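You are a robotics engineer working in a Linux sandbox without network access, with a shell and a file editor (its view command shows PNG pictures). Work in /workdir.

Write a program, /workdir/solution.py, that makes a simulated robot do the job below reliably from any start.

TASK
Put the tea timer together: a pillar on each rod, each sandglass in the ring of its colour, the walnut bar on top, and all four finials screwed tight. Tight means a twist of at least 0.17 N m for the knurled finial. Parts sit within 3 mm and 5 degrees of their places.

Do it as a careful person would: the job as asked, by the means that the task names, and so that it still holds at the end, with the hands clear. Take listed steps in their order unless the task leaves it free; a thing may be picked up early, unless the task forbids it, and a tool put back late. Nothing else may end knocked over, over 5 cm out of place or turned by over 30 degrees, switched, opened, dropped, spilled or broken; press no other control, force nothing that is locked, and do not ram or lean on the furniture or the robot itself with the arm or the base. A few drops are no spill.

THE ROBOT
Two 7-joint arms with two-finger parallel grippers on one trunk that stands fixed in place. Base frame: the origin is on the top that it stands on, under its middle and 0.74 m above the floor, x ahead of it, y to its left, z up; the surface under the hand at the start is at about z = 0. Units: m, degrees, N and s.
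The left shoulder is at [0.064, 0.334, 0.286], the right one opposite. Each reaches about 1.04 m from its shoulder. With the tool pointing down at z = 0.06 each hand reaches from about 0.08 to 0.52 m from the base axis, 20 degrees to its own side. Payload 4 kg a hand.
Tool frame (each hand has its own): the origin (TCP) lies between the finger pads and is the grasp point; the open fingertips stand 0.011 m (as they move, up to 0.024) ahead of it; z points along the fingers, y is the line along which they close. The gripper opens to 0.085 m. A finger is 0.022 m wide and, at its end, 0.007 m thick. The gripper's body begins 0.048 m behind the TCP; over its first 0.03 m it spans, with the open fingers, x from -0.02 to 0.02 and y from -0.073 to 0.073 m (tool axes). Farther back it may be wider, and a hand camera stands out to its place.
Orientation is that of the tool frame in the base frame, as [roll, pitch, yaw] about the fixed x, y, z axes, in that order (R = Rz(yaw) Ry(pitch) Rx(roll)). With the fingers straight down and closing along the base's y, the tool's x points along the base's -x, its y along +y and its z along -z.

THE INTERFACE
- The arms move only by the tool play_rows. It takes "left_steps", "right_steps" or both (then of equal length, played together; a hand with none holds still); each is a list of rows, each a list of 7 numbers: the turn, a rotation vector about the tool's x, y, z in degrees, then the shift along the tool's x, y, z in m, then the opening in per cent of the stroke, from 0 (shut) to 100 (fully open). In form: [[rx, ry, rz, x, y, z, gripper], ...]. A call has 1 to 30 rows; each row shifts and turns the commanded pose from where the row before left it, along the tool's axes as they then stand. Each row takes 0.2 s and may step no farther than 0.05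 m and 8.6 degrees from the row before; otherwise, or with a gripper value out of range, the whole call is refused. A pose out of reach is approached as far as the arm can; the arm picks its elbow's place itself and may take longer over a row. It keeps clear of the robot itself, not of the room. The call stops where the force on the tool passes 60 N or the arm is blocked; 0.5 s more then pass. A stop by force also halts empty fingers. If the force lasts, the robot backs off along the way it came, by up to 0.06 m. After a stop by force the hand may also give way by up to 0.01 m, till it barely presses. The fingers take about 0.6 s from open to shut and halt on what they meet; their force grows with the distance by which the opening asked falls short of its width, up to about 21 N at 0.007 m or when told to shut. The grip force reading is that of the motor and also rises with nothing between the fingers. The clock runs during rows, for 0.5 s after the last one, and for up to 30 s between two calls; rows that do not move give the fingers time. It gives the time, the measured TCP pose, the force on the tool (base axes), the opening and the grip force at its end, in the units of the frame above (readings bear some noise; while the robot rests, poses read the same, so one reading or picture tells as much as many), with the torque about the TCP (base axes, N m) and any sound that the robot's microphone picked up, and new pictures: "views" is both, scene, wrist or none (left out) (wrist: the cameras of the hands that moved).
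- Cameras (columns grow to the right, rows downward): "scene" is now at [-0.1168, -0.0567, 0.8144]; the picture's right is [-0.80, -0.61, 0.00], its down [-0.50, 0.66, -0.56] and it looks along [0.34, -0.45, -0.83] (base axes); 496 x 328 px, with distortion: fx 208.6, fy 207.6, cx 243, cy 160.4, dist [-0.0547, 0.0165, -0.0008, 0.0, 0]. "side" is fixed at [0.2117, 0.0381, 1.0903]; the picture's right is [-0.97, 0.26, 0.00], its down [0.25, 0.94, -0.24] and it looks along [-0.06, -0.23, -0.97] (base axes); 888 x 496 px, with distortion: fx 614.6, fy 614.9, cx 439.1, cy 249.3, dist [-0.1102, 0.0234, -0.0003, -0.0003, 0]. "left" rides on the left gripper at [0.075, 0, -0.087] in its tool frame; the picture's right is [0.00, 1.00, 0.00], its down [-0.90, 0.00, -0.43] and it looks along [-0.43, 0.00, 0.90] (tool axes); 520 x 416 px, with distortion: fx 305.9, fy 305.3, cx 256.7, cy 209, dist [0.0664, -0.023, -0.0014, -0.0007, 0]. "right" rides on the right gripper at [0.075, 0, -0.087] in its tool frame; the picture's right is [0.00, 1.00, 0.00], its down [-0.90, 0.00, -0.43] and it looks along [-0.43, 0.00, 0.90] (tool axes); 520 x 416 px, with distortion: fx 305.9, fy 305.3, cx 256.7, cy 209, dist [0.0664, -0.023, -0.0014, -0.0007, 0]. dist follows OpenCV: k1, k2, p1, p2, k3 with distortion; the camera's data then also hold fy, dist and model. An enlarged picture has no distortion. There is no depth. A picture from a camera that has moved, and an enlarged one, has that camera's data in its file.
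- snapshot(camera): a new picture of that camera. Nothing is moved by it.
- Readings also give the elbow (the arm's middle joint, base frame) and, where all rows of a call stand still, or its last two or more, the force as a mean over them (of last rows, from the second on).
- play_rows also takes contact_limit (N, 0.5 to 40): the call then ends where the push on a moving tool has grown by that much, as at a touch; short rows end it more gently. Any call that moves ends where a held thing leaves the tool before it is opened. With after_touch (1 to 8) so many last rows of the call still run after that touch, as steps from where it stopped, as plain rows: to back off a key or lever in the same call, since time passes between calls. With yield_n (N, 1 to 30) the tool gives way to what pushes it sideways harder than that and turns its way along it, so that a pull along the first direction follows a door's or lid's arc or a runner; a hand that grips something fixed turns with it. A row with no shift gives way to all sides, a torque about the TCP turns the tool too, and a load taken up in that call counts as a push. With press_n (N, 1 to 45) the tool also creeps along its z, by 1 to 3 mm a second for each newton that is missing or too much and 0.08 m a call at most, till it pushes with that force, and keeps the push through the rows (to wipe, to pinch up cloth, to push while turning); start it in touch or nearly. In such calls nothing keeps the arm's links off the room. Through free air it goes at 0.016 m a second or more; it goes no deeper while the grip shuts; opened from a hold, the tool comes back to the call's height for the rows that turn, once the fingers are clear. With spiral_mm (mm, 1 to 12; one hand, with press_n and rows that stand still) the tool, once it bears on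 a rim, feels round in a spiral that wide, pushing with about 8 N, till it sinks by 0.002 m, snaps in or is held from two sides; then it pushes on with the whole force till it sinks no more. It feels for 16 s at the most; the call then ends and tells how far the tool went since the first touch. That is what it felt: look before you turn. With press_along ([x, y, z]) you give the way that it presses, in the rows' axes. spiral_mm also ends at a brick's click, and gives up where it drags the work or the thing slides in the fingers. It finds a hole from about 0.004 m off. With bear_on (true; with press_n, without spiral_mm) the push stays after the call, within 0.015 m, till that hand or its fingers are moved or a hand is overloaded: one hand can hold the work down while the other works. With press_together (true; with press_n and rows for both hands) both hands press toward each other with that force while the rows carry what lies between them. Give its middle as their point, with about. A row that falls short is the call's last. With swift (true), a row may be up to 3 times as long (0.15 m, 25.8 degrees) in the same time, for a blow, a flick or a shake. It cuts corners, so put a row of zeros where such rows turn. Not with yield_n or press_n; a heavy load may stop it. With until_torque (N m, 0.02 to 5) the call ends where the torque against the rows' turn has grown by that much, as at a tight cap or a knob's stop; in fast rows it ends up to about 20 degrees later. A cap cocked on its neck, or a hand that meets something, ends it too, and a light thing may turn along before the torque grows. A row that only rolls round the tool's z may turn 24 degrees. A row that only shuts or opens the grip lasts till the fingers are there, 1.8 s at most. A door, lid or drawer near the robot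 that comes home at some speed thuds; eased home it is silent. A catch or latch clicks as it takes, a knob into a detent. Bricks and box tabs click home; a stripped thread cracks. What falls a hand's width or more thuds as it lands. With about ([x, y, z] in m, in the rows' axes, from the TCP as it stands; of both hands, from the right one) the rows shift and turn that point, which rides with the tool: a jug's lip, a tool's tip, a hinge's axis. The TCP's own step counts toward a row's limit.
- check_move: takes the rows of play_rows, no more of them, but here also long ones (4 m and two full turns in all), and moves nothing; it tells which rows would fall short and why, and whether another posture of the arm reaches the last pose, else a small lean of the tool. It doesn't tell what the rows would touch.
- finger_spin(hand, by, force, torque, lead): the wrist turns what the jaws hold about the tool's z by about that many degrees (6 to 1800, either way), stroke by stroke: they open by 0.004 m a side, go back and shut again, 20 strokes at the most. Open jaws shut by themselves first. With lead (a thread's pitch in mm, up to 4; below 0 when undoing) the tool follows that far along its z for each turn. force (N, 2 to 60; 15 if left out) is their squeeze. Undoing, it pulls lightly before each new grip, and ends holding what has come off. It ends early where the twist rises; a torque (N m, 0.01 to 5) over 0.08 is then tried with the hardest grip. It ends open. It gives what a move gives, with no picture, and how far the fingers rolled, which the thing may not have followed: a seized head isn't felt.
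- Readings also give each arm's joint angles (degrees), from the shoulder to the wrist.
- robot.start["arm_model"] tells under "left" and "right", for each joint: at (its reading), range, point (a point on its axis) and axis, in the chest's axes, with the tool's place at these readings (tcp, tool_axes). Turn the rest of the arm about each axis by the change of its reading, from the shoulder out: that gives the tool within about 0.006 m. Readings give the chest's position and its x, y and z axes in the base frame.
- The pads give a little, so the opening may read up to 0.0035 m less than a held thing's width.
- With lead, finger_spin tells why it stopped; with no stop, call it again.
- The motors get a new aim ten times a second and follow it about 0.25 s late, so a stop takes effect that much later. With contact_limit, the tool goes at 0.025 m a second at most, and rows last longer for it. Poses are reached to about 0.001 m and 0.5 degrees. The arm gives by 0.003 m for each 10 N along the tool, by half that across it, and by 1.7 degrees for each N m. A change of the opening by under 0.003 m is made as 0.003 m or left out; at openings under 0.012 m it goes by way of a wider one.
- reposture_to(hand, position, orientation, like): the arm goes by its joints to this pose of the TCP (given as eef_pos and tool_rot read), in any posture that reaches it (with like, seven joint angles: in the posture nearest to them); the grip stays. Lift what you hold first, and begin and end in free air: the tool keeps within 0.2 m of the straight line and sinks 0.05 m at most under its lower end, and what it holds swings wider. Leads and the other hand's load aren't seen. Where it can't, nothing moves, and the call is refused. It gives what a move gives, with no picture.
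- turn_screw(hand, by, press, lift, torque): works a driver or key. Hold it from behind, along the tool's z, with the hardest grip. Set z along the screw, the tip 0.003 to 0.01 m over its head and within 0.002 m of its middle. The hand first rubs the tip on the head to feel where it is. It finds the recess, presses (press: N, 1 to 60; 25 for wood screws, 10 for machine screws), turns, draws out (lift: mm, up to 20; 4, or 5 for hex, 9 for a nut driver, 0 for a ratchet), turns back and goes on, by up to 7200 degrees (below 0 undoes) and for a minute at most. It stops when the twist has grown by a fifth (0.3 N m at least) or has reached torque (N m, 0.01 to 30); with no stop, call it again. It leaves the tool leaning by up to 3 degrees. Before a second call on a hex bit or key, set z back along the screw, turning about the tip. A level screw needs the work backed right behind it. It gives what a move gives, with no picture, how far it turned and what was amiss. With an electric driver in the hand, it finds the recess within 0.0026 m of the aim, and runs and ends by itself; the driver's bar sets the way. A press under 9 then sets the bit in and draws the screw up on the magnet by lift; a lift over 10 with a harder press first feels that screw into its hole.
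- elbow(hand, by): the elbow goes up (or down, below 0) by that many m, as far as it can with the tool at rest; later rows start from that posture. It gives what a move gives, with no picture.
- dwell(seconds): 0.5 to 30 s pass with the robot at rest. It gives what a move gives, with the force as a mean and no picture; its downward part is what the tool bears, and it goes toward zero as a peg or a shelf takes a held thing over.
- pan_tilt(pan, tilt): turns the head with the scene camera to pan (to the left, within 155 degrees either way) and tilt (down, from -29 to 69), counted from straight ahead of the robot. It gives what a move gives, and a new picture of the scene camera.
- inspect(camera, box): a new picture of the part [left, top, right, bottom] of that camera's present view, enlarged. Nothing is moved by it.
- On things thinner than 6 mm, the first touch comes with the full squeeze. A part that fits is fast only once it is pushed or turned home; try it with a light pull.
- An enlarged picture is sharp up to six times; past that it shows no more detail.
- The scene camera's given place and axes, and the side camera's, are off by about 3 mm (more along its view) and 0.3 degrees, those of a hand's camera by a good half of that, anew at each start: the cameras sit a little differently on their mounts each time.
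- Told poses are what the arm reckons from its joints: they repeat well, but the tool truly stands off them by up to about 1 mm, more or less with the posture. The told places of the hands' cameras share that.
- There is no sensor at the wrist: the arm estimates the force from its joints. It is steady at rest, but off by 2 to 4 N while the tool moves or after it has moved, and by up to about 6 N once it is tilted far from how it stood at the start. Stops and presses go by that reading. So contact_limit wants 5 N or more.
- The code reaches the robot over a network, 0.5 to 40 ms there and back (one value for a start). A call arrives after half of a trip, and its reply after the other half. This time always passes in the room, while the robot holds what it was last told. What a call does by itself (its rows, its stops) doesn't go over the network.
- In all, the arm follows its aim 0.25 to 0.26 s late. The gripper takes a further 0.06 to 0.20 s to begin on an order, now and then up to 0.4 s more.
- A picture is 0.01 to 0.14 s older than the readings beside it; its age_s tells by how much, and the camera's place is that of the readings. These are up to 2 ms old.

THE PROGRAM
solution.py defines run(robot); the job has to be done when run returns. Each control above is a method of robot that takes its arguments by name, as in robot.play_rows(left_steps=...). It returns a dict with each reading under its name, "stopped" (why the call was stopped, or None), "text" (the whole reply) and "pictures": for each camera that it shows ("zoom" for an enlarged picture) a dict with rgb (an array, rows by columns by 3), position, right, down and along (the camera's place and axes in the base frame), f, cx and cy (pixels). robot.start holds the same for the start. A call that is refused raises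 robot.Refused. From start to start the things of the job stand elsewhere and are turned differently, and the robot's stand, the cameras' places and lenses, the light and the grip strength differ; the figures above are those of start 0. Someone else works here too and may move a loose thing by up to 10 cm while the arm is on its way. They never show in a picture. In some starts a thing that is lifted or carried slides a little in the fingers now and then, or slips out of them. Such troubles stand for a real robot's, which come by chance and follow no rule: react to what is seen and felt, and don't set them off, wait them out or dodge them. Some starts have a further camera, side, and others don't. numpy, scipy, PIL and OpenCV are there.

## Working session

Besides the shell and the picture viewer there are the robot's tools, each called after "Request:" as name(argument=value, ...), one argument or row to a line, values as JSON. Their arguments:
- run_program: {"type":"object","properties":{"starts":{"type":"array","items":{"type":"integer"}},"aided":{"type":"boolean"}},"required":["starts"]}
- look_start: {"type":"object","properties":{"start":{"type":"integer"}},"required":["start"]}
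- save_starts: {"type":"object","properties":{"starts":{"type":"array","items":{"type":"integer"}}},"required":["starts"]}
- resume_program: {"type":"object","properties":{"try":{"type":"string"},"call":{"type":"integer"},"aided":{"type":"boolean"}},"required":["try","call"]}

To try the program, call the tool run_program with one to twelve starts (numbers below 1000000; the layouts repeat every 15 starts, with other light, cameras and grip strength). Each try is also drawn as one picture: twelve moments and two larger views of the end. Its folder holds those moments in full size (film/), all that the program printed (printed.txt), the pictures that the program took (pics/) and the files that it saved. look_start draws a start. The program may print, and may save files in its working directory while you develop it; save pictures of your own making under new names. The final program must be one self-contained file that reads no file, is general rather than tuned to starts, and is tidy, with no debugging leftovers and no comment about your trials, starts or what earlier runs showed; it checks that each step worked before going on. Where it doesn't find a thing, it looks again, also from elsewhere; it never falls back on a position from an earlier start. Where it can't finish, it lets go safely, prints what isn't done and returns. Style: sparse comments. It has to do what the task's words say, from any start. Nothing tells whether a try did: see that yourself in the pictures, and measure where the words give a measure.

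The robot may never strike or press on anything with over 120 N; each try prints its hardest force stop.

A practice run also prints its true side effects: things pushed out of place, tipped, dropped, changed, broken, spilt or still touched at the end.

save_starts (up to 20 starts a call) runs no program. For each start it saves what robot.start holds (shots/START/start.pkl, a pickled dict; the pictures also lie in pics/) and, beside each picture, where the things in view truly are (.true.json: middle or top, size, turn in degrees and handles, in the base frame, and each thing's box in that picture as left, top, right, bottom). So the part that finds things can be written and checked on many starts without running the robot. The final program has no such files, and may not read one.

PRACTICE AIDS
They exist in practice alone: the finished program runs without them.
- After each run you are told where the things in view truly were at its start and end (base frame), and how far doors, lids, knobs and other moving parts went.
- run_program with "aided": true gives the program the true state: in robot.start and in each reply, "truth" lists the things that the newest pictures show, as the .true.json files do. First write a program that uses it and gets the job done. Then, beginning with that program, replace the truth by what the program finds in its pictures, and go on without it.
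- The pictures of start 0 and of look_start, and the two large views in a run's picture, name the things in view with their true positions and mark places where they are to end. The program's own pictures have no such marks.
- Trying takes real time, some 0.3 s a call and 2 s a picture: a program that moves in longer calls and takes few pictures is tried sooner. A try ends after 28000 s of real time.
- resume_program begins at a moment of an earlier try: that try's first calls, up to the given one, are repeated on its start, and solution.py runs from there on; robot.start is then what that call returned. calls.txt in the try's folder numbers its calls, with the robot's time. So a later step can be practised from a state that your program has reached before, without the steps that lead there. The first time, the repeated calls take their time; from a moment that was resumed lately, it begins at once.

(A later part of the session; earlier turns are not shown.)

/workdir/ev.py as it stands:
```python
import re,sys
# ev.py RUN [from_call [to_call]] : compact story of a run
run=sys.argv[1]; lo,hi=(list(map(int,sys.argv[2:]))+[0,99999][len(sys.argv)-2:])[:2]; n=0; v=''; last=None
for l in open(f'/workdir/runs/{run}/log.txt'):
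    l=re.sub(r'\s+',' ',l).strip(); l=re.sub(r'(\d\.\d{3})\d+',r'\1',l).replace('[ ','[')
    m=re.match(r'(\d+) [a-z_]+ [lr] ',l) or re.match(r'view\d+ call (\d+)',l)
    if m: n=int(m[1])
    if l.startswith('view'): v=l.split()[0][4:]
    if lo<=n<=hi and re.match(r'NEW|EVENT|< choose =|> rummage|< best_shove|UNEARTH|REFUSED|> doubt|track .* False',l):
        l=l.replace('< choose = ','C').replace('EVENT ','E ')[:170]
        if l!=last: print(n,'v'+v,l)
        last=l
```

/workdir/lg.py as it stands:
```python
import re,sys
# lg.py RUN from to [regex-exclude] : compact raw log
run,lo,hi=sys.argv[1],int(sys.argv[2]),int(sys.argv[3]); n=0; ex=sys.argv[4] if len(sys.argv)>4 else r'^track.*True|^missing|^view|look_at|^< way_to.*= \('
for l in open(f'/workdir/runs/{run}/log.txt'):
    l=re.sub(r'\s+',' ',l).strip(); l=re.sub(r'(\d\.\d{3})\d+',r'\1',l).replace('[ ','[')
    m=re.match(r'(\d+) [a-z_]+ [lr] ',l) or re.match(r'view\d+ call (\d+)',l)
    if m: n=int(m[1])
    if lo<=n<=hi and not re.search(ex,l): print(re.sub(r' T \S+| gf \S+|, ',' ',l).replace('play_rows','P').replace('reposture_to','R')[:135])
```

Request:
run_program(
  starts=[135,136,137,138,140,141,142,143,144,145,146,147],
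  aided=true,
)

```text
start 135: the program ran to its end; ended at 1361 s after 689 calls; force stops 0; side effects: timer finial was dropped, not set down; timer pillar was dropped, not set down; timer pillar was dropped, not set down; picture: runs/032_start135/film.png
truly, at the start (base frame, m): brass pillar middle [0.069, -0.222, 0.055], turned -41.0 degrees; brass pillar middle [0.108, -0.178, 0.055], turned -41.0 degrees; brass pillar middle [0.146, -0.135, 0.055], turned -41.0 degrees; brass pillar middle [0.184, -0.091, 0.055], turned -41.0 degrees; green sandglass middle [0.135, -0.03, 0.048], turned -67.0 degrees; yellow sandglass middle [-0.08, -0.229, 0.048], turned -60.0 degrees; red sandglass middle [0.03, -0.125, 0.048], turned -44.0 degrees; walnut top bar middle [0.482, -0.443, 0.021], turned -53.0 degrees; knurled finial middle [0.33, -0.534, 0.013], turned -64.0 degrees; knurled finial middle [0.437, -0.581, 0.013], turned -29.0 degrees; knurled finial middle [0.266, -0.465, 0.013], turned -46.0 degrees; knurled finial middle [0.306, -0.594, 0.013], turned -58.0 degrees; bar rest middle [0.482, -0.443, 0.007], turned -53.0 degrees; pillar holder middle [0.127, -0.157, 0.016], turned -41.0 degrees; marble timer base middle [0.251, -0.308, 0.067], turned -45.0 degrees
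truly, at the end (base frame, m): brass pillar middle [0.275, -0.328, 0.067], turned 179.0 degrees; brass pillar middle [0.231, -0.287, 0.067], turned -60.0 degrees; brass pillar middle [0.187, -0.246, 0.067], turned 50.0 degrees; brass pillar middle [0.111, -0.236, 0.008], turned 143.0 degrees; green sandglass middle [0.209, -0.265, 0.065], turned -36.0 degrees; yellow sandglass middle [0.253, -0.308, 0.065], turned 31.0 degrees; red sandglass middle [0.297, -0.348, 0.065], turned -128.0 degrees; walnut top bar middle [0.253, -0.307, 0.116], turned -44.0 degrees; knurled finial middle [0.231, -0.287, 0.141], turned -10.0 degrees; knurled finial middle [0.318, -0.369, 0.141], turned -6.0 degrees; knurled finial middle [0.274, -0.328, 0.141], turned -15.0 degrees; knurled finial middle [0.187, -0.245, 0.141], turned 8.0 degrees; marble timer base middle [0.253, -0.307, 0.067], turned -43.0 degrees; pillar holder middle [0.125, -0.156, 0.016], turned -42.0 degrees; bar rest middle [0.482, -0.443, 0.007], turned -53.0 degrees; copper pipe middle [-0.152, 0.025, 0.108], turned -45.0 degrees
DROPS p p !271 g f f
The tea timer is put together.
calls 689 cpu 520

start 136: the program ran to its end; ended at 1155 s after 549 calls; force stops 0; side effects: timer finial is still touched; picture: runs/032_start136/film.png
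truly, at the start (base frame, m): brass pillar middle [0.087, 0.185, 0.055], turned -90.0 degrees; brass pillar middle [0.145, 0.185, 0.055], turned -90.0 degrees; brass pillar middle [0.203, 0.185, 0.055], turned -90.0 degrees; brass pillar middle [0.261, 0.185, 0.055], turned -90.0 degrees; green sandglass middle [0.141, 0.377, 0.048], turned -95.0 degrees; yellow sandglass middle [0.014, 0.196, 0.048], turned -106.0 degrees; red sandglass middle [0.219, 0.341, 0.048], turned -82.0 degrees; walnut top bar middle [0.313, -0.286, 0.021], turned -92.0 degrees; knurled finial middle [-0.023, -0.102, 0.013], turned -72.0 degrees; knurled finial middle [0.01, -0.25, 0.013], turned -108.0 degrees; knurled finial middle [0.169, -0.198, 0.013], turned -84.0 degrees; knurled finial middle [0.246, -0.142, 0.013], turned -127.0 degrees; marble timer base middle [0.16, 0.005, 0.067], turned -90.0 degrees; copper pipe middle [0.11, 0.525, 0.108], turned -90.0 degrees; pillar holder middle [0.174, 0.185, 0.016], turned -90.0 degrees; teak slat middle [0.335, 0.655, 0.021], turned -90.0 degrees
truly, at the end (base frame, m): brass pillar middle [0.159, -0.086, 0.067], turned 4.0 degrees; brass pillar middle [0.16, -0.025, 0.067], turned -75.0 degrees; green sandglass middle [0.16, 0.064, 0.065], turned 155.0 degrees; yellow sandglass middle [0.16, 0.005, 0.065], turned 101.0 degrees; red sandglass middle [0.159, -0.055, 0.065], turned 61.0 degrees; walnut top bar middle [0.161, 0.004, 0.116], turned -90.0 degrees; knurled finial middle [0.16, -0.085, 0.141], turned -103.0 degrees; knurled finial middle [0.01, -0.25, 0.013], turned -108.0 degrees; knurled finial middle [0.159, 0.035, 0.172], turned -165.0 degrees; knurled finial middle [0.16, -0.025, 0.141], turned -134.0 degrees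; marble timer base middle [0.16, 0.005, 0.067], turned -90.0 degrees; pillar holder middle [0.174, 0.185, 0.016], turned -90.0 degrees; bar rest middle [0.313, -0.286, 0.007], turned -92.0 degrees
DROPS p p !549 !549 !549 !549 !549 !549 !549 !549
 recent call last):
  File "solution.py", line 2317, in run
    try: _run(robot)
         ~~~~^^^^^^^
  File "solution.py", line 2176, in run
    job.assemble()
    ~~~~~~~~~~~~^^
  File "solution.py", line 2376, in assemble
    if trouble: s.recover(trouble); trouble = None
                ~~~~~~~~~^^^^^^^^^
  File "solution.py", line 2368, in recover
    _recover2(s, t)
    ~~~~~~~~~^^^^^^
  File "solution.py", line 2307, in recover
    if DEV['rec'] > MAX_REC or s.drive.reading['time_s'] > 3600: raise KeyError('DEV GUARD ' + str(t))
                                                                 ^^^^^^^^^^^^^^^^^^^^^^^^^^^^^^^^^^^^^
KeyError: 'DEV GUARD the finial could not be set down'

calls 549 cpu 568 
549:Trouble the finial could not be brought over its place; 549:Trouble the finial could not be brought over its place; 549:Trouble the finial could not be brought over its place; 549:Trouble the finial could not be brought over its place; 549:Trouble the finial could not be brought over its place; 549:Trouble the finial could not be brought over its place; 549:Trouble the finial could not be brought over its place; 549:Trouble the finial could not be brought over its place; 549:Trouble the finial could not be brought over its place; 549:Trouble the finial could not be brought over its place; 549:Trouble the finial could not be brought over its place; 549:Trouble the finial could not be brou

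start 137: the program ran to its end; ended at 2042 s after 1076 calls; force stops 0; side effects: timer pillar was dropped, not set down; timer pillar was dropped, not set down; timer pillar was dropped, not set down; timer finial was dropped, not set down; timer pillar was dropped, not set down; timer finial was dropped, not set down; picture: runs/032_start137/film.png
truly, at the start (base frame, m): brass pillar middle [0.078, -0.186, 0.055], turned -42.0 degrees; brass pillar middle [0.117, -0.143, 0.055], turned -42.0 degrees; brass pillar middle [0.156, -0.1, 0.055], turned -42.0 degrees; brass pillar middle [0.194, -0.057, 0.055], turned -42.0 degrees; green sandglass middle [0.129, 0.037, 0.048], turned -17.0 degrees; yellow sandglass middle [-0.009, -0.278, 0.048], turned -16.0 degrees; red sandglass middle [0.067, -0.062, 0.048], turned -56.0 degrees; walnut top bar middle [0.48, -0.426, 0.021], turned -62.0 degrees; knurled finial middle [0.297, -0.477, 0.013], turned -77.0 degrees; knurled finial middle [0.458, -0.562, 0.013], turned -45.0 degrees; knurled finial middle [0.331, -0.539, 0.013], turned -20.0 degrees; knurled finial middle [0.262, -0.518, 0.013], turned -46.0 degrees; bar rest middle [0.48, -0.426, 0.007], turned -62.0 degrees
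truly, at the end (base frame, m): brass pillar middle [0.315, -0.371, 0.067], turned -162.0 degrees; brass pillar middle [0.23, -0.286, 0.067], turned -35.0 degrees; brass pillar middle [0.271, -0.329, 0.067], turned -121.0 degrees; brass pillar middle [0.187, -0.243, 0.067], turned 138.0 degrees; green sandglass middle [0.208, -0.266, 0.065], turned 153.0 degrees; yellow sandglass middle [0.251, -0.307, 0.065], turned 141.0 degrees; red sandglass middle [0.294, -0.35, 0.065], turned 172.0 degrees; walnut top bar middle [0.251, -0.308, 0.116], turned -45.0 degrees; knurled finial middle [0.272, -0.329, 0.141], turned -33.0 degrees; knurled finial middle [0.187, -0.244, 0.141], turned 114.0 degrees; knurled finial middle [0.23, -0.286, 0.141], turned -62.0 degrees; knurled finial middle [0.314, -0.372, 0.141], turned -3.0 degrees; marble timer base middle [0.251, -0.308, 0.067], turned -45.0 degrees; bar rest middle [0.48, -0.426, 0.007], turned -62.0 degrees; copper pipe middle [-0.152, 0.025, 0.108], turned -45.0 degrees; pillar holder middle [0.136, -0.122, 0.016], turned -42.0 degrees
DROPS p p p p p p p g f f f f f
The tea timer is put together.
calls 1076 cpu 604

start 138: the program ran to its end; ended at 711 s after 443 calls; force stops 0; side effects: none; picture: runs/032_start138/film.png
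truly, at the start (base frame, m): brass pillar middle [0.064, -0.192, 0.055], turned -50.0 degrees; brass pillar middle [0.109, -0.155, 0.055], turned -50.0 degrees; brass pillar middle [0.153, -0.118, 0.055], turned -50.0 degrees; brass pillar middle [0.198, -0.081, 0.055], turned -50.0 degrees; green sandglass middle [0.172, 0.019, 0.048], turned -40.0 degrees; yellow sandglass middle [0.002, -0.155, 0.048], turned -61.0 degrees; red sandglass middle [0.066, -0.094, 0.048], turned -24.0 degrees; walnut top bar middle [0.514, -0.344, 0.021], turned -81.0 degrees; knurled finial middle [0.225, -0.519, 0.013], turned -56.0 degrees; knurled finial middle [0.316, -0.63, 0.013], turned -78.0 degrees; knurled finial middle [0.312, -0.464, 0.013], turned -44.0 degrees; knurled finial middle [0.396, -0.529, 0.013], turned -37.0 degrees; pillar holder middle [0.131, -0.136, 0.016], turned -50.0 degrees; marble timer base middle [0.251, -0.308, 0.067], turned -45.0 degrees; bar rest middle [0.514, -0.344, 0.007], turned -81.0 degrees
truly, at the end (base frame, m): brass pillar middle [0.272, -0.329, 0.067], turned -43.0 degrees; brass pillar middle [0.23, -0.287, 0.067], turned -102.0 degrees; brass pillar middle [0.187, -0.244, 0.067], turned -147.0 degrees; green sandglass middle [0.209, -0.266, 0.065], turned -3.0 degrees; yellow sandglass middle [0.251, -0.307, 0.065], turned -16.0 degrees; red sandglass middle [0.294, -0.35, 0.065], turned -143.0 degrees; walnut top bar middle [0.251, -0.309, 0.116], turned -45.0 degrees; knurled finial middle [0.187, -0.244, 0.141], turned 24.0 degrees; knurled finial middle [0.273, -0.329, 0.141], turned -84.0 degrees; knurled finial middle [0.315, -0.371, 0.141], turned 15.0 degrees; knurled finial middle [0.23, -0.287, 0.141], turned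 8.0 degrees; marble timer base middle [0.251, -0.308, 0.067], turned -45.0 degrees; pillar holder middle [0.131, -0.136, 0.016], turned -50.0 degrees; copper pipe middle [-0.152, 0.025, 0.108], turned -45.0 degrees; bar rest middle [0.514, -0.344, 0.007], turned -81.0 degrees; pipe holder middle [-0.152, 0.025, 0.023], turned -45.0 degrees
DROPS 
The tea timer is put together.
calls 443 cpu 160

start 140: the program ran to its end; ended at 2825 s after 1262 calls; force stops 0; side effects: timer finial was dropped, not set down; timer pillar was dropped, not set down; timer finial was dropped, not set down; picture: runs/032_start140/film.png
truly, at the start (base frame, m): brass pillar middle [0.136, -0.147, 0.055], turned -48.0 degrees; brass pillar middle [0.179, -0.108, 0.055], turned -48.0 degrees; brass pillar middle [0.222, -0.069, 0.055], turned -48.0 degrees; brass pillar middle [0.265, -0.03, 0.055], turned -48.0 degrees; green sandglass middle [0.043, -0.142, 0.048], turned -55.0 degrees; yellow sandglass middle [0.084, -0.219, 0.048], turned -61.0 degrees; red sandglass middle [0.093, -0.071, 0.048], turned -17.0 degrees; walnut top bar middle [0.524, -0.337, 0.021], turned -62.0 degrees; knurled finial middle [0.325, -0.543, 0.013], turned -53.0 degrees; knurled finial middle [0.396, -0.578, 0.013], turned -16.0 degrees; knurled finial middle [0.347, -0.468, 0.013], turned -9.0 degrees; knurled finial middle [0.441, -0.456, 0.013], turned -29.0 degrees; bar rest middle [0.524, -0.337, 0.007], turned -62.0 degrees; pillar holder middle [0.2, -0.088, 0.016], turned -48.0 degrees; marble timer base middle [0.251, -0.308, 0.067], turned -45.0 degrees
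truly, at the end (base frame, m): brass pillar middle [0.23, -0.286, 0.067], turned -41.0 degrees; brass pillar middle [0.272, -0.329, 0.067], turned 140.0 degrees; brass pillar middle [0.187, -0.244, 0.067], turned 27.0 degrees; brass pillar middle [0.314, -0.372, 0.067], turned -125.0 degrees; green sandglass middle [0.209, -0.266, 0.065], turned 105.0 degrees; yellow sandglass middle [0.251, -0.308, 0.065], turned 10.0 degrees; red sandglass middle [0.293, -0.35, 0.065], turned 90.0 degrees; walnut top bar middle [0.251, -0.307, 0.116], turned -45.0 degrees; knurled finial middle [0.187, -0.244, 0.141], turned 20.0 degrees; knurled finial middle [0.23, -0.286, 0.141], turned -60.0 degrees; knurled finial middle [0.272, -0.329, 0.141], turned 20.0 degrees; knurled finial middle [0.315, -0.371, 0.141], turned 1.0 degrees; marble timer base middle [0.251, -0.308, 0.067], turned -45.0 degrees; pillar holder middle [0.201, -0.089, 0.016], turned -48.0 degrees; bar rest middle [0.524, -0.337, 0.007], turned -62.0 degrees; copper pipe middle [-0.152, 0.025, 0.108], turned -45.0 degrees
DROPS p p g g f f f
The tea timer is put together.
calls 1261 cpu 922

start 141: the program ran to its end; ended at 1816 s after 941 calls; force stops 0; side effects: timer finial was dropped, not set down; timer finial was dropped, not set down; timer pillar was dropped, not set down; timer pillar was dropped, not set down; picture: runs/032_start141/film.png
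truly, at the start (base frame, m): brass pillar middle [0.083, -0.186, 0.055], turned -41.0 degrees; brass pillar middle [0.121, -0.143, 0.055], turned -41.0 degrees; brass pillar middle [0.16, -0.099, 0.055], turned -41.0 degrees; brass pillar middle [0.198, -0.056, 0.055], turned -41.0 degrees; green sandglass middle [0.101, -0.027, 0.048], turned -38.0 degrees; yellow sandglass middle [-0.094, -0.178, 0.048], turned -79.0 degrees; red sandglass middle [0.033, -0.084, 0.048], turned -18.0 degrees; walnut top bar middle [0.526, -0.37, 0.021], turned -55.0 degrees; knurled finial middle [0.281, -0.563, 0.013], turned -80.0 degrees; knurled finial middle [0.245, -0.524, 0.013], turned -54.0 degrees; knurled finial middle [0.275, -0.467, 0.013], turned -76.0 degrees; knurled finial middle [0.406, -0.435, 0.013], turned -77.0 degrees; bar rest middle [0.526, -0.37, 0.007], turned -55.0 degrees; marble timer base middle [0.251, -0.308, 0.067], turned -45.0 degrees; pillar holder middle [0.141, -0.121, 0.016], turned -41.0 degrees
truly, at the end (base frame, m): brass pillar middle [0.273, -0.328, 0.067], turned 68.0 degrees; brass pillar middle [0.229, -0.287, 0.067], turned -34.0 degrees; brass pillar middle [0.187, -0.244, 0.067], turned -99.0 degrees; brass pillar middle [0.315, -0.37, 0.067], turned -114.0 degrees; green sandglass middle [0.209, -0.265, 0.065], turned -60.0 degrees; yellow sandglass middle [0.252, -0.308, 0.065], turned 25.0 degrees; red sandglass middle [0.294, -0.349, 0.065], turned 177.0 degrees; walnut top bar middle [0.251, -0.308, 0.116], turned -45.0 degrees; knurled finial middle [0.187, -0.244, 0.141], turned -161.0 degrees; knurled finial middle [0.23, -0.286, 0.141], turned 151.0 degrees; knurled finial middle [0.315, -0.371, 0.141], turned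 -31.0 degrees; knurled finial middle [0.272, -0.329, 0.141], turned -92.0 degrees; marble timer base middle [0.251, -0.307, 0.067], turned -45.0 degrees; bar rest middle [0.526, -0.37, 0.007], turned -55.0 degrees; copper pipe middle [-0.152, 0.025, 0.108], turned -45.0 degrees; pillar holder middle [0.141, -0.121, 0.016], turned -41.0 degrees
DROPS p p p p p f f f f
The tea timer is put together.
calls 941 cpu 536

start 142: the program ran to its end; ended at 3408 s after 1331 calls; force stops 0; side effects: timer finial was dropped, not set down; timer finial was dropped, not set down; timer pillar was dropped, not set down; timer pillar was dropped, not set down; timer finial was dropped, not set down; picture: runs/032_start142/film.png
truly, at the start (base frame, m): brass pillar middle [0.12, -0.192, 0.055], turned -27.0 degrees; brass pillar middle [0.146, -0.14, 0.055], turned -27.0 degrees; brass pillar middle [0.173, -0.089, 0.055], turned -27.0 degrees; brass pillar middle [0.199, -0.037, 0.055], turned -27.0 degrees; green sandglass middle [0.086, 0.021, 0.048], turned -12.0 degrees; yellow sandglass middle [-0.02, -0.21, 0.048], turned -17.0 degrees; red sandglass middle [0.029, -0.091, 0.048], turned -73.0 degrees; walnut top bar middle [0.502, -0.33, 0.021], turned -8.0 degrees; knurled finial middle [0.194, -0.483, 0.013], turned -62.0 degrees; knurled finial middle [0.303, -0.598, 0.013], turned -60.0 degrees; knurled finial middle [0.365, -0.45, 0.013], turned -19.0 degrees; knurled finial middle [0.252, -0.545, 0.013], turned -50.0 degrees; bar rest middle [0.502, -0.33, 0.007], turned -8.0 degrees; marble timer base middle [0.251, -0.308, 0.067], turned -45.0 degrees
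truly, at the end (base frame, m): brass pillar middle [0.272, -0.329, 0.067], turned -95.0 degrees; brass pillar middle [0.188, -0.244, 0.067], turned 58.0 degrees; brass pillar middle [0.315, -0.371, 0.067], turned -80.0 degrees; green sandglass middle [0.209, -0.266, 0.065], turned -57.0 degrees; yellow sandglass middle [0.252, -0.308, 0.065], turned 44.0 degrees; red sandglass middle [0.293, -0.35, 0.065], turned 122.0 degrees; walnut top bar middle [0.251, -0.307, 0.116], turned -45.0 degrees; knurled finial middle [0.188, -0.244, 0.141], turned 105.0 degrees; knurled finial middle [0.457, -0.753, 0.013], turned -106.0 degrees; knurled finial middle [0.315, -0.371, 0.141], turned -19.0 degrees; knurled finial middle [0.272, -0.329, 0.141], turned -1.0 degrees; teak slat middle [-0.085, 0.276, 0.021], turned -45.0 degrees; teak slat middle [-0.138, 0.223, 0.021], turned -45.0 degrees; slat rest middle [-0.138, 0.223, 0.007], turned -45.0 degrees; copper pipe middle [-0.152, 0.025, 0.108], turned -45.0 degrees; dark drilled slat middle [-0.191, 0.17, 0.021], turned -45.0 degrees
DROPS p p p p f f f
Not done: finial
calls 1331 cpu 1193

start 143: the program ran to its end; ended at 1160 s after 615 calls; force stops 0; side effects: timer pillar was dropped, not set down; timer finial was dropped, not set down; timer pillar was dropped, not set down; picture: runs/032_start143/film.png
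truly, at the start (base frame, m): brass pillar middle [0.078, 0.195, 0.055], turned -91.0 degrees; brass pillar middle [0.136, 0.193, 0.055], turned -91.0 degrees; brass pillar middle [0.194, 0.192, 0.055], turned -91.0 degrees; brass pillar middle [0.252, 0.19, 0.055], turned -91.0 degrees; green sandglass middle [0.335, 0.291, 0.048], turned -72.0 degrees; yellow sandglass middle [-0.009, 0.286, 0.048], turned -104.0 degrees; red sandglass middle [0.175, 0.334, 0.048], turned -107.0 degrees; walnut top bar middle [0.236, -0.26, 0.021], turned -88.0 degrees; knurled finial middle [-0.027, -0.114, 0.013], turned -96.0 degrees; knurled finial middle [0.007, -0.196, 0.013], turned -117.0 degrees; knurled finial middle [0.084, -0.163, 0.013], turned -54.0 degrees; knurled finial middle [0.132, -0.167, 0.013], turned -81.0 degrees; teak slat middle [0.335, 0.655, 0.021], turned -90.0 degrees; marble timer base middle [0.16, 0.005, 0.067], turned -90.0 degrees; teak slat middle [0.26, 0.655, 0.021], turned -90.0 degrees; pillar holder middle [0.165, 0.193, 0.016], turned -91.0 degrees
truly, at the end (base frame, m): brass pillar middle [0.16, -0.085, 0.067], turned 35.0 degrees; brass pillar middle [0.16, 0.035, 0.067], turned 8.0 degrees; brass pillar middle [0.16, 0.095, 0.067], turned -80.0 degrees; brass pillar middle [0.161, -0.025, 0.067], turned -77.0 degrees; green sandglass middle [0.161, 0.065, 0.065], turned -147.0 degrees; yellow sandglass middle [0.161, 0.005, 0.065], turned -30.0 degrees; red sandglass middle [0.16, -0.055, 0.065], turned -2.0 degrees; walnut top bar middle [0.16, 0.006, 0.116], turned -90.0 degrees; knurled finial middle [0.16, 0.035, 0.141], turned -111.0 degrees; knurled finial middle [0.16, -0.025, 0.141], turned -64.0 degrees; knurled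 finial middle [0.16, -0.085, 0.141], turned 113.0 degrees; knurled finial middle [0.16, 0.095, 0.141], turned -81.0 degrees; marble timer base middle [0.16, 0.005, 0.067], turned -90.0 degrees; pillar holder middle [0.165, 0.193, 0.016], turned -91.0 degrees; bar rest middle [0.236, -0.26, 0.007], turned -88.0 degrees
DROPS p p p f f
The tea timer is put together.
calls 615 cpu 356

start 144: the program ran to its end; ended at 1344 s after 723 calls; force stops 0; side effects: timer pillar was dropped, not set down; timer pillar was dropped, not set down; timer finial was dropped, not set down; picture: runs/032_start144/film.png
truly, at the start (base frame, m): brass pillar middle [0.06, 0.16, 0.055], turned -94.0 degrees; brass pillar middle [0.118, 0.155, 0.055], turned -94.0 degrees; brass pillar middle [0.176, 0.151, 0.055], turned -94.0 degrees; brass pillar middle [0.234, 0.146, 0.055], turned -94.0 degrees; green sandglass middle [0.308, 0.173, 0.048], turned -63.0 degrees; yellow sandglass middle [0.035, 0.248, 0.048], turned -118.0 degrees; red sandglass middle [0.194, 0.269, 0.048], turned -64.0 degrees; walnut top bar middle [0.292, -0.303, 0.021], turned -88.0 degrees; knurled finial middle [0.065, -0.189, 0.013], turned -88.0 degrees; knurled finial middle [0.02, -0.259, 0.013], turned -101.0 degrees; knurled finial middle [0.124, -0.265, 0.013], turned -54.0 degrees; knurled finial middle [0.068, -0.254, 0.013], turned -76.0 degrees; teak slat middle [0.335, 0.555, 0.021], turned -90.0 degrees; bar rest middle [0.292, -0.303, 0.007], turned -88.0 degrees; teak slat middle [0.26, 0.555, 0.021], turned -90.0 degrees; slat rest middle [0.26, 0.555, 0.007], turned -90.0 degrees
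truly, at the end (base frame, m): brass pillar middle [0.16, -0.066, 0.067], turned -48.0 degrees; brass pillar middle [0.16, -0.006, 0.067], turned -79.0 degrees; brass pillar middle [0.16, -0.185, 0.067], turned 173.0 degrees; brass pillar middle [0.16, -0.125, 0.067], turned -139.0 degrees; green sandglass middle [0.16, -0.036, 0.065], turned -120.0 degrees; yellow sandglass middle [0.161, -0.095, 0.065], turned 75.0 degrees; red sandglass middle [0.161, -0.155, 0.065], turned 18.0 degrees; walnut top bar middle [0.16, -0.095, 0.116], turned -90.0 degrees; knurled finial middle [0.16, -0.065, 0.141], turned 89.0 degrees; knurled finial middle [0.16, -0.125, 0.141], turned 124.0 degrees; knurled finial middle [0.161, -0.185, 0.141], turned -61.0 degrees; knurled finial middle [0.16, -0.005, 0.141], turned -1.0 degrees; marble timer base middle [0.16, -0.095, 0.067], turned -90.0 degrees; bar rest middle [0.293, -0.303, 0.007], turned -88.0 degrees; pillar holder middle [0.147, 0.153, 0.016], turned -94.0 degrees
DROPS p p p p f f
The tea timer is put together.
calls 675 cpu 504

start 145: the program ran to its end; ended at 2640 s after 1179 calls; force stops 0; side effects: timer pillar was dropped, not set down; timer pillar was dropped, not set down; timer pillar was dropped, not set down; timer finial was dropped, not set down; picture: runs/032_start145/film.png
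truly, at the start (base frame, m): brass pillar middle [0.107, -0.181, 0.055], turned -42.0 degrees; brass pillar middle [0.146, -0.138, 0.055], turned -42.0 degrees; brass pillar middle [0.186, -0.095, 0.055], turned -42.0 degrees; brass pillar middle [0.225, -0.052, 0.055], turned -42.0 degrees; green sandglass middle [0.114, -0.019, 0.048], turned -38.0 degrees; yellow sandglass middle [-0.084, -0.209, 0.048], turned -23.0 degrees; red sandglass middle [0.079, -0.077, 0.048], turned -33.0 degrees; walnut top bar middle [0.543, -0.436, 0.021], turned -37.0 degrees; knurled finial middle [0.259, -0.529, 0.013], turned -40.0 degrees; knurled finial middle [0.315, -0.459, 0.013], turned -59.0 degrees; knurled finial middle [0.4, -0.483, 0.013], turned -59.0 degrees; knurled finial middle [0.372, -0.445, 0.013], turned -18.0 degrees; bar rest middle [0.543, -0.436, 0.007], turned -37.0 degrees; pillar holder middle [0.166, -0.116, 0.016], turned -42.0 degrees; marble timer base middle [0.251, -0.308, 0.067], turned -45.0 degrees
truly, at the end (base frame, m): brass pillar middle [0.314, -0.372, 0.067], turned -120.0 degrees; brass pillar middle [0.229, -0.285, 0.067], turned -37.0 degrees; brass pillar middle [0.188, -0.243, 0.067], turned -113.0 degrees; brass pillar middle [0.272, -0.329, 0.067], turned -14.0 degrees; green sandglass middle [0.209, -0.265, 0.065], turned -60.0 degrees; yellow sandglass middle [0.25, -0.307, 0.065], turned -149.0 degrees; red sandglass middle [0.294, -0.349, 0.065], turned -161.0 degrees; walnut top bar middle [0.251, -0.308, 0.116], turned -45.0 degrees; knurled finial middle [0.548, -0.676, 0.013], turned 162.0 degrees; knurled finial middle [0.188, -0.243, 0.141], turned 32.0 degrees; knurled finial middle [0.23, -0.286, 0.141],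 turned -25.0 degrees; knurled finial middle [0.314, -0.371, 0.141], turned 81.0 degrees; marble timer base middle [0.251, -0.307, 0.067], turned -45.0 degrees; pillar holder middle [0.166, -0.116, 0.016], turned -42.0 degrees; bar rest middle [0.544, -0.436, 0.007], turned -37.0 degrees; copper pipe middle [-0.152, 0.025, 0.108], turned -45.0 degrees
DROPS p p p p p p g f f f f !1179
The tea timer is put together.
calls 1179 cpu 852

start 146: the program ran to its end; ended at 1486 s after 752 calls; force stops 0; side effects: timer pillar was dropped, not set down; timer pillar was dropped, not set down; timer finial was dropped, not set down; picture: runs/032_start146/film.png
truly, at the start (base frame, m): brass pillar middle [0.079, 0.191, 0.055], turned -89.0 degrees; brass pillar middle [0.137, 0.192, 0.055], turned -89.0 degrees; brass pillar middle [0.195, 0.193, 0.055], turned -89.0 degrees; brass pillar middle [0.253, 0.194, 0.055], turned -89.0 degrees; green sandglass middle [0.314, 0.26, 0.048], turned -91.0 degrees; yellow sandglass middle [0.187, 0.328, 0.048], turned -73.0 degrees; red sandglass middle [0.242, 0.283, 0.048], turned -91.0 degrees; walnut top bar middle [0.276, -0.225, 0.021], turned -104.0 degrees; knurled finial middle [0.02, -0.116, 0.013], turned -61.0 degrees; knurled finial middle [0.048, -0.186, 0.013], turned -63.0 degrees; knurled finial middle [0.152, -0.165, 0.013], turned -114.0 degrees; knurled finial middle [0.17, -0.313, 0.013], turned -76.0 degrees; teak slat middle [0.335, 0.655, 0.021], turned -90.0 degrees; pillar holder middle [0.166, 0.193, 0.016], turned -89.0 degrees; marble timer base middle [0.16, 0.005, 0.067], turned -90.0 degrees; teak slat middle [0.26, 0.655, 0.021], turned -90.0 degrees
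truly, at the end (base frame, m): brass pillar middle [0.159, -0.026, 0.067], turned 23.0 degrees; brass pillar middle [0.16, -0.084, 0.067], turned -12.0 degrees; brass pillar middle [0.16, 0.095, 0.067], turned 171.0 degrees; green sandglass middle [0.159, 0.065, 0.065], turned -77.0 degrees; yellow sandglass middle [0.159, 0.005, 0.065], turned 39.0 degrees; red sandglass middle [0.161, -0.055, 0.065], turned -153.0 degrees; walnut top bar middle [0.16, 0.004, 0.116], turned -90.0 degrees; knurled finial middle [0.16, -0.085, 0.141], turned -39.0 degrees; knurled finial middle [0.16, 0.035, 0.141], turned -102.0 degrees; knurled finial middle [0.16, -0.025, 0.141], turned -107.0 degrees; knurled finial middle [0.16, 0.095, 0.141], turned 179.0 degrees; marble timer base middle [0.16, 0.005, 0.067], turned -90.0 degrees; pillar holder middle [0.166, 0.193, 0.016], turned -89.0 degrees; bar rest middle [0.276, -0.225, 0.007], turned -104.0 degrees; copper pipe middle [0.11, 0.525, 0.108], turned -90.0 degrees
DROPS p p p p f f
The tea timer is put together.
calls 752 cpu 481

start 147: the program ran to its end; ended at 1273 s after 727 calls; force stops 0; side effects: timer pillar was dropped, not set down; timer pillar was dropped, not set down; timer finial was dropped, not set down; timer pillar was dropped, not set down; picture: runs/032_start147/film.png
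truly, at the start (base frame, m): brass pillar middle [0.109, -0.194, 0.055], turned -49.0 degrees; brass pillar middle [0.153, -0.156, 0.055], turned -49.0 degrees; brass pillar middle [0.197, -0.118, 0.055], turned -49.0 degrees; brass pillar middle [0.24, -0.08, 0.055], turned -49.0 degrees; green sandglass middle [0.126, 0.041, 0.048], turned -60.0 degrees; yellow sandglass middle [-0.036, -0.193, 0.048], turned -42.0 degrees; red sandglass middle [0.075, -0.103, 0.048], turned -74.0 degrees; walnut top bar middle [0.512, -0.474, 0.021], turned -27.0 degrees; knurled finial middle [0.306, -0.524, 0.013], turned -7.0 degrees; knurled finial middle [0.362, -0.54, 0.013], turned -57.0 degrees; knurled finial middle [0.33, -0.454, 0.013], turned -11.0 degrees; knurled finial middle [0.246, -0.533, 0.013], turned -33.0 degrees; bar rest middle [0.512, -0.474, 0.007], turned -27.0 degrees; pillar holder middle [0.175, -0.137, 0.016], turned -49.0 degrees; marble timer base middle [0.251, -0.308, 0.067], turned -45.0 degrees
truly, at the end (base frame, m): brass pillar middle [0.316, -0.37, 0.067], turned 60.0 degrees; brass pillar middle [0.232, -0.285, 0.067], turned -32.0 degrees; brass pillar middle [0.273, -0.327, 0.067], turned 57.0 degrees; brass pillar middle [0.189, -0.244, 0.067], turned 115.0 degrees; green sandglass middle [0.21, -0.264, 0.065], turned 22.0 degrees; yellow sandglass middle [0.253, -0.307, 0.065], turned 41.0 degrees; red sandglass middle [0.295, -0.349, 0.065], turned 166.0 degrees; walnut top bar middle [0.253, -0.307, 0.116], turned -45.0 degrees; knurled finial middle [0.316, -0.37, 0.141], turned 60.0 degrees; knurled finial middle [0.188, -0.244, 0.141], turned 162.0 degrees; knurled finial middle [0.231, -0.286, 0.141], turned 26.0 degrees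; knurled finial middle [0.274, -0.328, 0.141], turned -3.0 degrees; marble timer base middle [0.252, -0.307, 0.067], turned -45.0 degrees; pillar holder middle [0.175, -0.137, 0.016], turned -49.0 degrees; copper pipe middle [-0.152, 0.025, 0.108], turned -45.0 degrees; bar rest middle [0.512, -0.474, 0.007], turned -27.0 degrees
DROPS p p p p f
The tea timer is put together.
calls 727 cpu 343
```

```bash
cd /workdir && python ev.py 032_start136 480 549 | cut -c1-170 | head -12; python lg.py 032_start136 527 549 | head -60
```

```text
489 v150 E gauge finial True [1.1 0.2 -2.7] [0. -1. -0.]
492 v152 E gauge finial False [0. 0. 0.] [0. 0. 0.]
496 v153 E jam finial 9.2
499 v155 E gauge finial False [0. 0. 0.] [0. 0. 0.]
506 v156 E jam finial 9.0
507 v156 E spiral
510 v157 E jam finial 9.2
520 v160 E spiral
523 v161 E jam finial 9.5
530 v164 E gauge finial False [0. 0. 0.] [0. 0. 0.]
530 v164 E jam finial 9.1
531 v164 E spiral
527 P l 1104.4 [0.16 0.035 0.160] [179.4 11.0 -74.6] F [1.4 0.5 0.6]  gap 0.024  {'contact_limit': 12.0}
528 P l 1105.4 [0.159 0.035 0.160] [179.5 11.0 -74.6] F [1.1 1.2 1.0]  gap 0.024  {'contact_limit': 6.0} ["stopped in row 2 (left hand)
529 P l 1106.5 [0.16 0.035 0.160] [179.5 11.0 -74.6] F [1.2 0.1 0.5]  gap 0.024  {'contact_limit': 6.0} ["stopped in row 3 (left hand):
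gauge finial False sc 0.43/0.81 foot [4.6 0. 22. ] d [0. 0. 0.] rot [0. 0. 0.] true [0.159 0.039 0.146] tilt 89 yaw -164.0 err [0.9 -3.
EVENT gauge finial False [0. 0. 0.] [0. 0. 0.]
lowered 0.009 finial [-0.3 0.1 9.1]
EVENT jam finial 9.1
531 P l 1124.1 [0.160 0.038 0.158] [179.5 11.0 -74.2] F [-3.6 0.9 7.5]  gap 0.024  {'spiral_mm': 3.0} ['the left tool went since the fi
EVENT spiral
532 P l 1125.1 [0.161 0.039 0.158] [179.5 11.0 -74.3] F [0.1 -0.4 0.4]  gap 0.024  {'contact_limit': 6.0} ["stopped in row 2 (left hand
533 P l 1126.2 [0.162 0.039 0.158] [179.5 11.0 -74.3] F [0.9 -0.4 0.7]  gap 0.024  {'contact_limit': 6.0} ["stopped in row 3 (left hand
gauge finial False sc 0.44/0.72 foot [4.6 0. 22. ] d [0. 0. 0.] rot [0. 0. 0.] true [0.161 0.043 0.146] tilt 91 yaw -164.0 err [0.9 -4.
EVENT gauge finial False [0. 0. 0.] [0. 0. 0.]
lowered 0.007 finial [1.7 3.7 7.5]
EVENT jam finial 7.5
535 P l 1127.3 [0.162 0.035 0.161] [179.5 11.0 -75.3] F [-0.8 1.1 -0.7]  gap 0.024  {'contact_limit': 12.0}
gauge finial True sc 0.46/0.70 foot [5.4 -0.1 19. ] d [0.8 -0.1 -3. ] rot [-0.3 2.4 0.1] true [0.162 0.04 0.149] tilt 91 yaw -165.0 err
EVENT gauge finial True [0.8 -0.1 -3. ] [-0. 2. 0.]
538 P l 1128.8 [0.161 0.034 0.158] [179.6 13.5 -75.3] F [-0.2 1.7 4.1]  gap 0.024  {'contact_limit': 12.0}
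539 P l 1129.5 [0.161 0.034 0.158] [179.8 13.4 -75.1] F [2.3 3.1 8.5]  gap 0.024 
540 P l 1130.2 [0.161 0.034 0.158] [179.9 13.4 -75.0] F [4.1 4.0 11.0]  gap 0.024 
541 P l 1131.0 [0.161 0.034 0.158] [-179.9 13.4 -75.0] F [5.7 4.9 13.6]  gap 0.024 
542 P l 1132.0 [0.159 0.034 0.158] [-179.9 13.4 -75.0] F [0.8 1.4 0.8]  gap 0.024  {'contact_limit': 6.0} ["stopped in row 3 (left hand
543 P l 1133.1 [0.158 0.034 0.158] [179.8 13.3 -75.3] F [0.6 0.5 0.2]  gap 0.024  {'contact_limit': 6.0} ["stopped in row 3 (left hand)
gauge finial True sc 0.49/0.72 foot [5.5 -0.1 18.9] d [0.1 0.1 -0.2] rot [0.2 -1.2 -0. ] true [0.158 0.038 0.146] tilt 89 yaw -165.0 er
lowered 0.010 finial [-1.1 -0.8 10.3]
EVENT jam finial 10.3
545 P l 1150.5 [0.161 0.031 0.158] [-179.8 13.5 -75.8] F [4.6 4.8 7.3]  gap 0.024  {'spiral_mm': 3.0} ['the left tool went since the fi
EVENT spiral
546 P l 1151.6 [0.160 0.031 0.158] [-179.8 13.5 -75.5] F [0.8 1.4 1.2]  gap 0.024  {'contact_limit': 6.0} ["stopped in row 3 (left hand
547 P l 1152.6 [0.16 0.03 0.158] [179.6 13.6 -75.2] F [-0.2 1.6 0.4]  gap 0.024  {'contact_limit': 6.0} ["stopped in row 2 (left hand):
gauge finial True sc 0.45/0.72 foot [5.5 -0.2 18.5] d [-0. -0.1 -0.4] rot [-0.3 -0.9 0.1] true [0.159 0.034 0.146] tilt 89 yaw -165.0 e
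lowered 0.010 finial [0.4 -5.1 10.6]
EVENT jam finial 10.6
< insert raised Trouble('the finial would not go into its place')
EVENT Trouble the finial would not go into its place
< put raised Trouble('the finial would not go into its place')
> recover(the finial would not go into its place)
> let_go()
549 P l 1154.7 [0.160 0.030 0.184] [179.6 13.5 -75.1] F [0.2 0.8 -1.2]  gap 0.024  {'contact_limit': 15.0}
> put(left None [0.26 0.02 0. ])
< put raised Trouble('the finial could not be brought over its place')
EVENT Trouble the finial could not be brought over its place
> put(left None [0.26 -0.02 0. ])
< put raised Trouble('the finial could not be brought over its place')
EVENT Trouble the finial could not be brought over its place
> put(left None [0.06 0.1 0. ])
< put raised Trouble('the finial could not be brought over its place')
EVENT Trouble the finial could not be brought over its place
> put(left None [0.3 0.02 0. ])
< put raised Trouble('the finial could not be brought over its place')
EVENT Trouble the finial could not be brought over its place
> put(left None [0.3 -0.02 0. ])
< put raised Trouble('the finial could not be brought over its place')
EVENT Trouble the finial could not be brought over its place
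> put(left None [0.26 -0.1 0. ])
< put raised Trouble('the finial could not be brought over its place')
EVENT Trouble the finial could not be brought over its place
> put(left None [0.3 -0.06 0. ])
< put raised Trouble('the finial could not be brought over its place')Traceback (most recent call last):
  File "/workdir/lg.py", line 8, in <module>
    if lo<=n<=hi and not re.search(ex,l): print(re.sub(r' T \S+| gf \S+|, ',' ',l).replace('play_rows','P').replace('reposture_to','R')[:135])
                                          ~~~~~^^^^^^^^^^^^^^^^^^^^^^^^^^^^^^^^^^^^^^^^^^^^^^^^^^^^^^^^^^^^^^^^^^^^^^^^^^^^^^^^^^^^^^^^^^^^^^^
BrokenPipeError: [Errno 32] Broken pipe
```

```bash
cd /workdir && python lg.py 032_start136 466 493 '^missing|look_at|^< way_to.*= \(|^track (base|holder)|approach' 2>/dev/null | head -50; grep "gauge finial" runs/032_start136/log.txt | sed 's/  */ /g' | cut -c1-170 | sed -n 7,12p
```

```text
466 P l 1006.4 [0.160 -0.087 0.164] [180.0 10.5 -97.3] F [0.9 0.3 -0.1]  gap 0.024 
467 P l 1007.1 [0.159 -0.087 0.164] [-180.0 10.5 -97.4] F [0.8 0.2 0.1]  gap 0.024 
468 P l 1008.7 [0.159 -0.086 0.155] [180.0 10.3 -97.3] F [0.9 0.8 0.4]  gap 0.024  {'contact_limit': 6.0} ["stopped in row 5 (left hand
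view144 call 469 left
gauge finial True sc 0.74/0.83 foot [3.2 0.2 27.2] d [-0. -0. 0.2] rot [0. 0.4 -0. ] true [0.16 -0.085 0.141] tilt 0 yaw -103.0 err [-0
lowered -0.000 finial [-0.2 0.7 -0.2]
470 P l 1010.5 [0.159 -0.086 0.155] [180.0 10.3 -97.3] F [0.7 1.0 -0.1]  gap 0.036 
471 P l 1011.8 [0.159 -0.086 0.186] [180.0 10.2 -97.3] F [0.2 0.4 -0.8]  gap 0.036 
view145 call 472 left
> confirm((slot(finial,0.09)) view145)
> choose((<finial [0.008 -0.249 0. ] tilt 0.0 yaw 0.0 sc 0.84/1.00> <finial [0.126 -0.202 -0. ] tilt 0.0 yaw -0.0 sc 0.61/1.00>) (slot(
< choose = (<finial [0.126 -0.202 -0. ] tilt 0.0 yaw -0.0 sc 0.61/1.00> plan(left,cost 2.0,lean 10) slot(finial,-0.03) None) [1.9s]
> take(<finial [0.126 -0.202 -0. ] tilt 0.0 yaw -0.0 sc 0.61/1.00> plan(left,cost 2.0,lean 10))
473 P l 1014.6 [0.159 -0.086 0.185] [-180.0 10.3 -97.3] F [0.1 0.5 -0.8]  gap 0.036 
> park(right [..] [..])
474 R r 1017.7 [0.307 -0.33 0.277] [-179.9 0.0 -0.1] F [1.9 -0.3 0.3]  gap 0.040  [1.5 -6.1 1.8 118.0 0.1 68.1 0.1]
< park = True
475 R l 1021.8 [0.142 -0.125 0.222] [-177.3 6.3 -26.4] F [0.5 0.8 -1.0]  gap 0.036  [76.8 29.3 -1.0 83.7 -2.8 73.1 -50.2]
476 R l 1024.4 [0.128 -0.201 0.184] [-179.8 9.8 15.0] F [-0.3 2.0 -0.2]  gap 0.036  [77.1 36.3 0.5 79.2 -11.2 64.9 -86.9]
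view146 call 478 left
track finial True sc 0.67/1.00 at [0.008 -0.249 0. ] d [0.1 0.4 -0. ] tilt 0.0
track finial True sc 0.51/1.00 at [0.128 -0.201 -0. ] d [1.9 0.4 -0. ] tilt 0.0
track finial True sc 0.50/1.00 at [0.128 -0.201 -0. ] d [0.2 0.1 0. ] tilt 0.0
479 P l 1030.2 [0.130 -0.201 0.061] [-179.8 9.9 15.0] F [0.4 -0.2 -0.1]  gap 0.036  {'contact_limit': 12.0}
view147 call 480 left
track finial True sc 0.45/1.00 at [0.127 -0.201 0. ] d [-1.3 0.2 0. ] tilt 0.0
481 P l 1032.2 [0.129 -0.200 0.027] [-179.7 9.9 15.0] F [1.0 1.5 0.3]  gap 0.036  {'contact_limit': 8.0}
482 P l 1033.3 [0.129 -0.200 0.027] [179.7 9.9 14.9] F [0.7 -0.3 0.4]  gap 0.024 
483 P l 1035.5 [0.129 -0.200 0.186] [-180.0 9.8 15.0] F [1.2 1.6 -2.0]  gap 0.024 
view148 call 484 left
gauge finial True sc 0.49/0.75 foot [3.3 -0.2 24.8] d [0.4 -0.2 -2.1] rot [0.1 1. -0. ] true [0.127 -0.202 0.171] tilt 90 yaw -74.0 err
< take = True
> put(left slot(finial,-0.03) None)
485 R l 1040.6 [0.167 -0.078 0.239] [176.7 -1.0 -58.4] F [1.2 -0.7 -2.0]  gap 0.024  [70.6 18.1 -3.1 97.9 -2.2 62.1 -14.1]
486 R l 1042.2 [0.159 0.033 0.182] [179.4 11.1 -75.1] F [0.2 -0.2 -1.1]  gap 0.024  [69.4 18.1 -2.5 111.4 0.9 61.6 2.7]
> sight_base(left)
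view149 call 488 left
view150 call 489 left
gauge finial True sc 0.50/0.75 foot [4.4 -0.1 22.1] d [1.1 0.2 -2.7] rot [0.1 -0.6 -0. ] true [0.159 0.037 0.168] tilt 89 yaw -164.0 er
EVENT gauge finial True [1.1 0.2 -2.7] [0. -1. -0.]
> insert(left  0.005)
490 P l 1044.4 [0.160 0.035 0.161] [179.5 10.4 -75.1] F [0.6 1.5 -0.1]  gap 0.024  {'contact_limit': 12.0}
view151 call 491 left
view152 call 492 left
gauge finial False sc 0.44/0.81 foot [4.4 -0.1 22.1] d [0. 0. 0.] rot [0. 0. 0.] true [0.159 0.039 0.147] tilt 89 yaw -164.0 err [1.4 -
EVENT gauge finial False [0. 0. 0.] [0. 0. 0.]
493 P l 1045.9 [0.159 0.035 0.160] [179.5 10.3 -75.1] F [-0.2 1.3 4.5]  gap 0.024  {'contact_limit': 12.0}
 gauge finial True sc 0.81/0.74 foot [ 3.3 -0.1 27.7] d [-0.3 -0.1 0.8] rot [-0. 0.4 0. ] true [-0.022, -0.102, 0.171] tilt 0 yaw -72.0 err [-1. 0.7 -0.1]
 gauge finial True sc 0.74/0.81 foot [ 3. 0.2 26.6] d [-0.3 0.2 -1.2] rot [ 0.1 0.1 -0. ] true [0.16, -0.087, 0.171] tilt 0 yaw -102.0 err [-1.2 0.9 0.2]
 gauge finial True sc 0.74/0.83 foot [ 3.2 0.3 27. ] d [0.1 0.1 0.4] rot [-0.1 -0.2 0. ] true [0.16, -0.086, 0.151] tilt 0 yaw -102.0 err [-0.9 0.4 0.3]
 gauge finial True sc 0.74/0.83 foot [ 3.2 0.2 27.2] d [-0. -0. 0.2] rot [ 0. 0.4 -0. ] true [0.16, -0.085, 0.141] tilt 0 yaw -103.0 err [-0.9 0.2 0.3]
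 gauge finial True sc 0.49/0.75 foot [ 3.3 -0.2 24.8] d [ 0.4 -0.2 -2.1] rot [ 0.1 1. -0. ] true [0.127, -0.202, 0.171] tilt 90 yaw -74.0 err [0.9 1.1 3. ]
 gauge finial True sc 0.50/0.75 foot [ 4.4 -0.1 22.1] d [ 1.1 0.2 -2.7] rot [ 0.1 -0.6 -0. ] true [0.159, 0.037, 0.168] tilt 89 yaw -164.0 err [ 0.5 -3.8 4.8]
```

```bash
cd /workdir && python dv.py 032_start136 146 147 148 149 150 152
```

```text
(no output)
```

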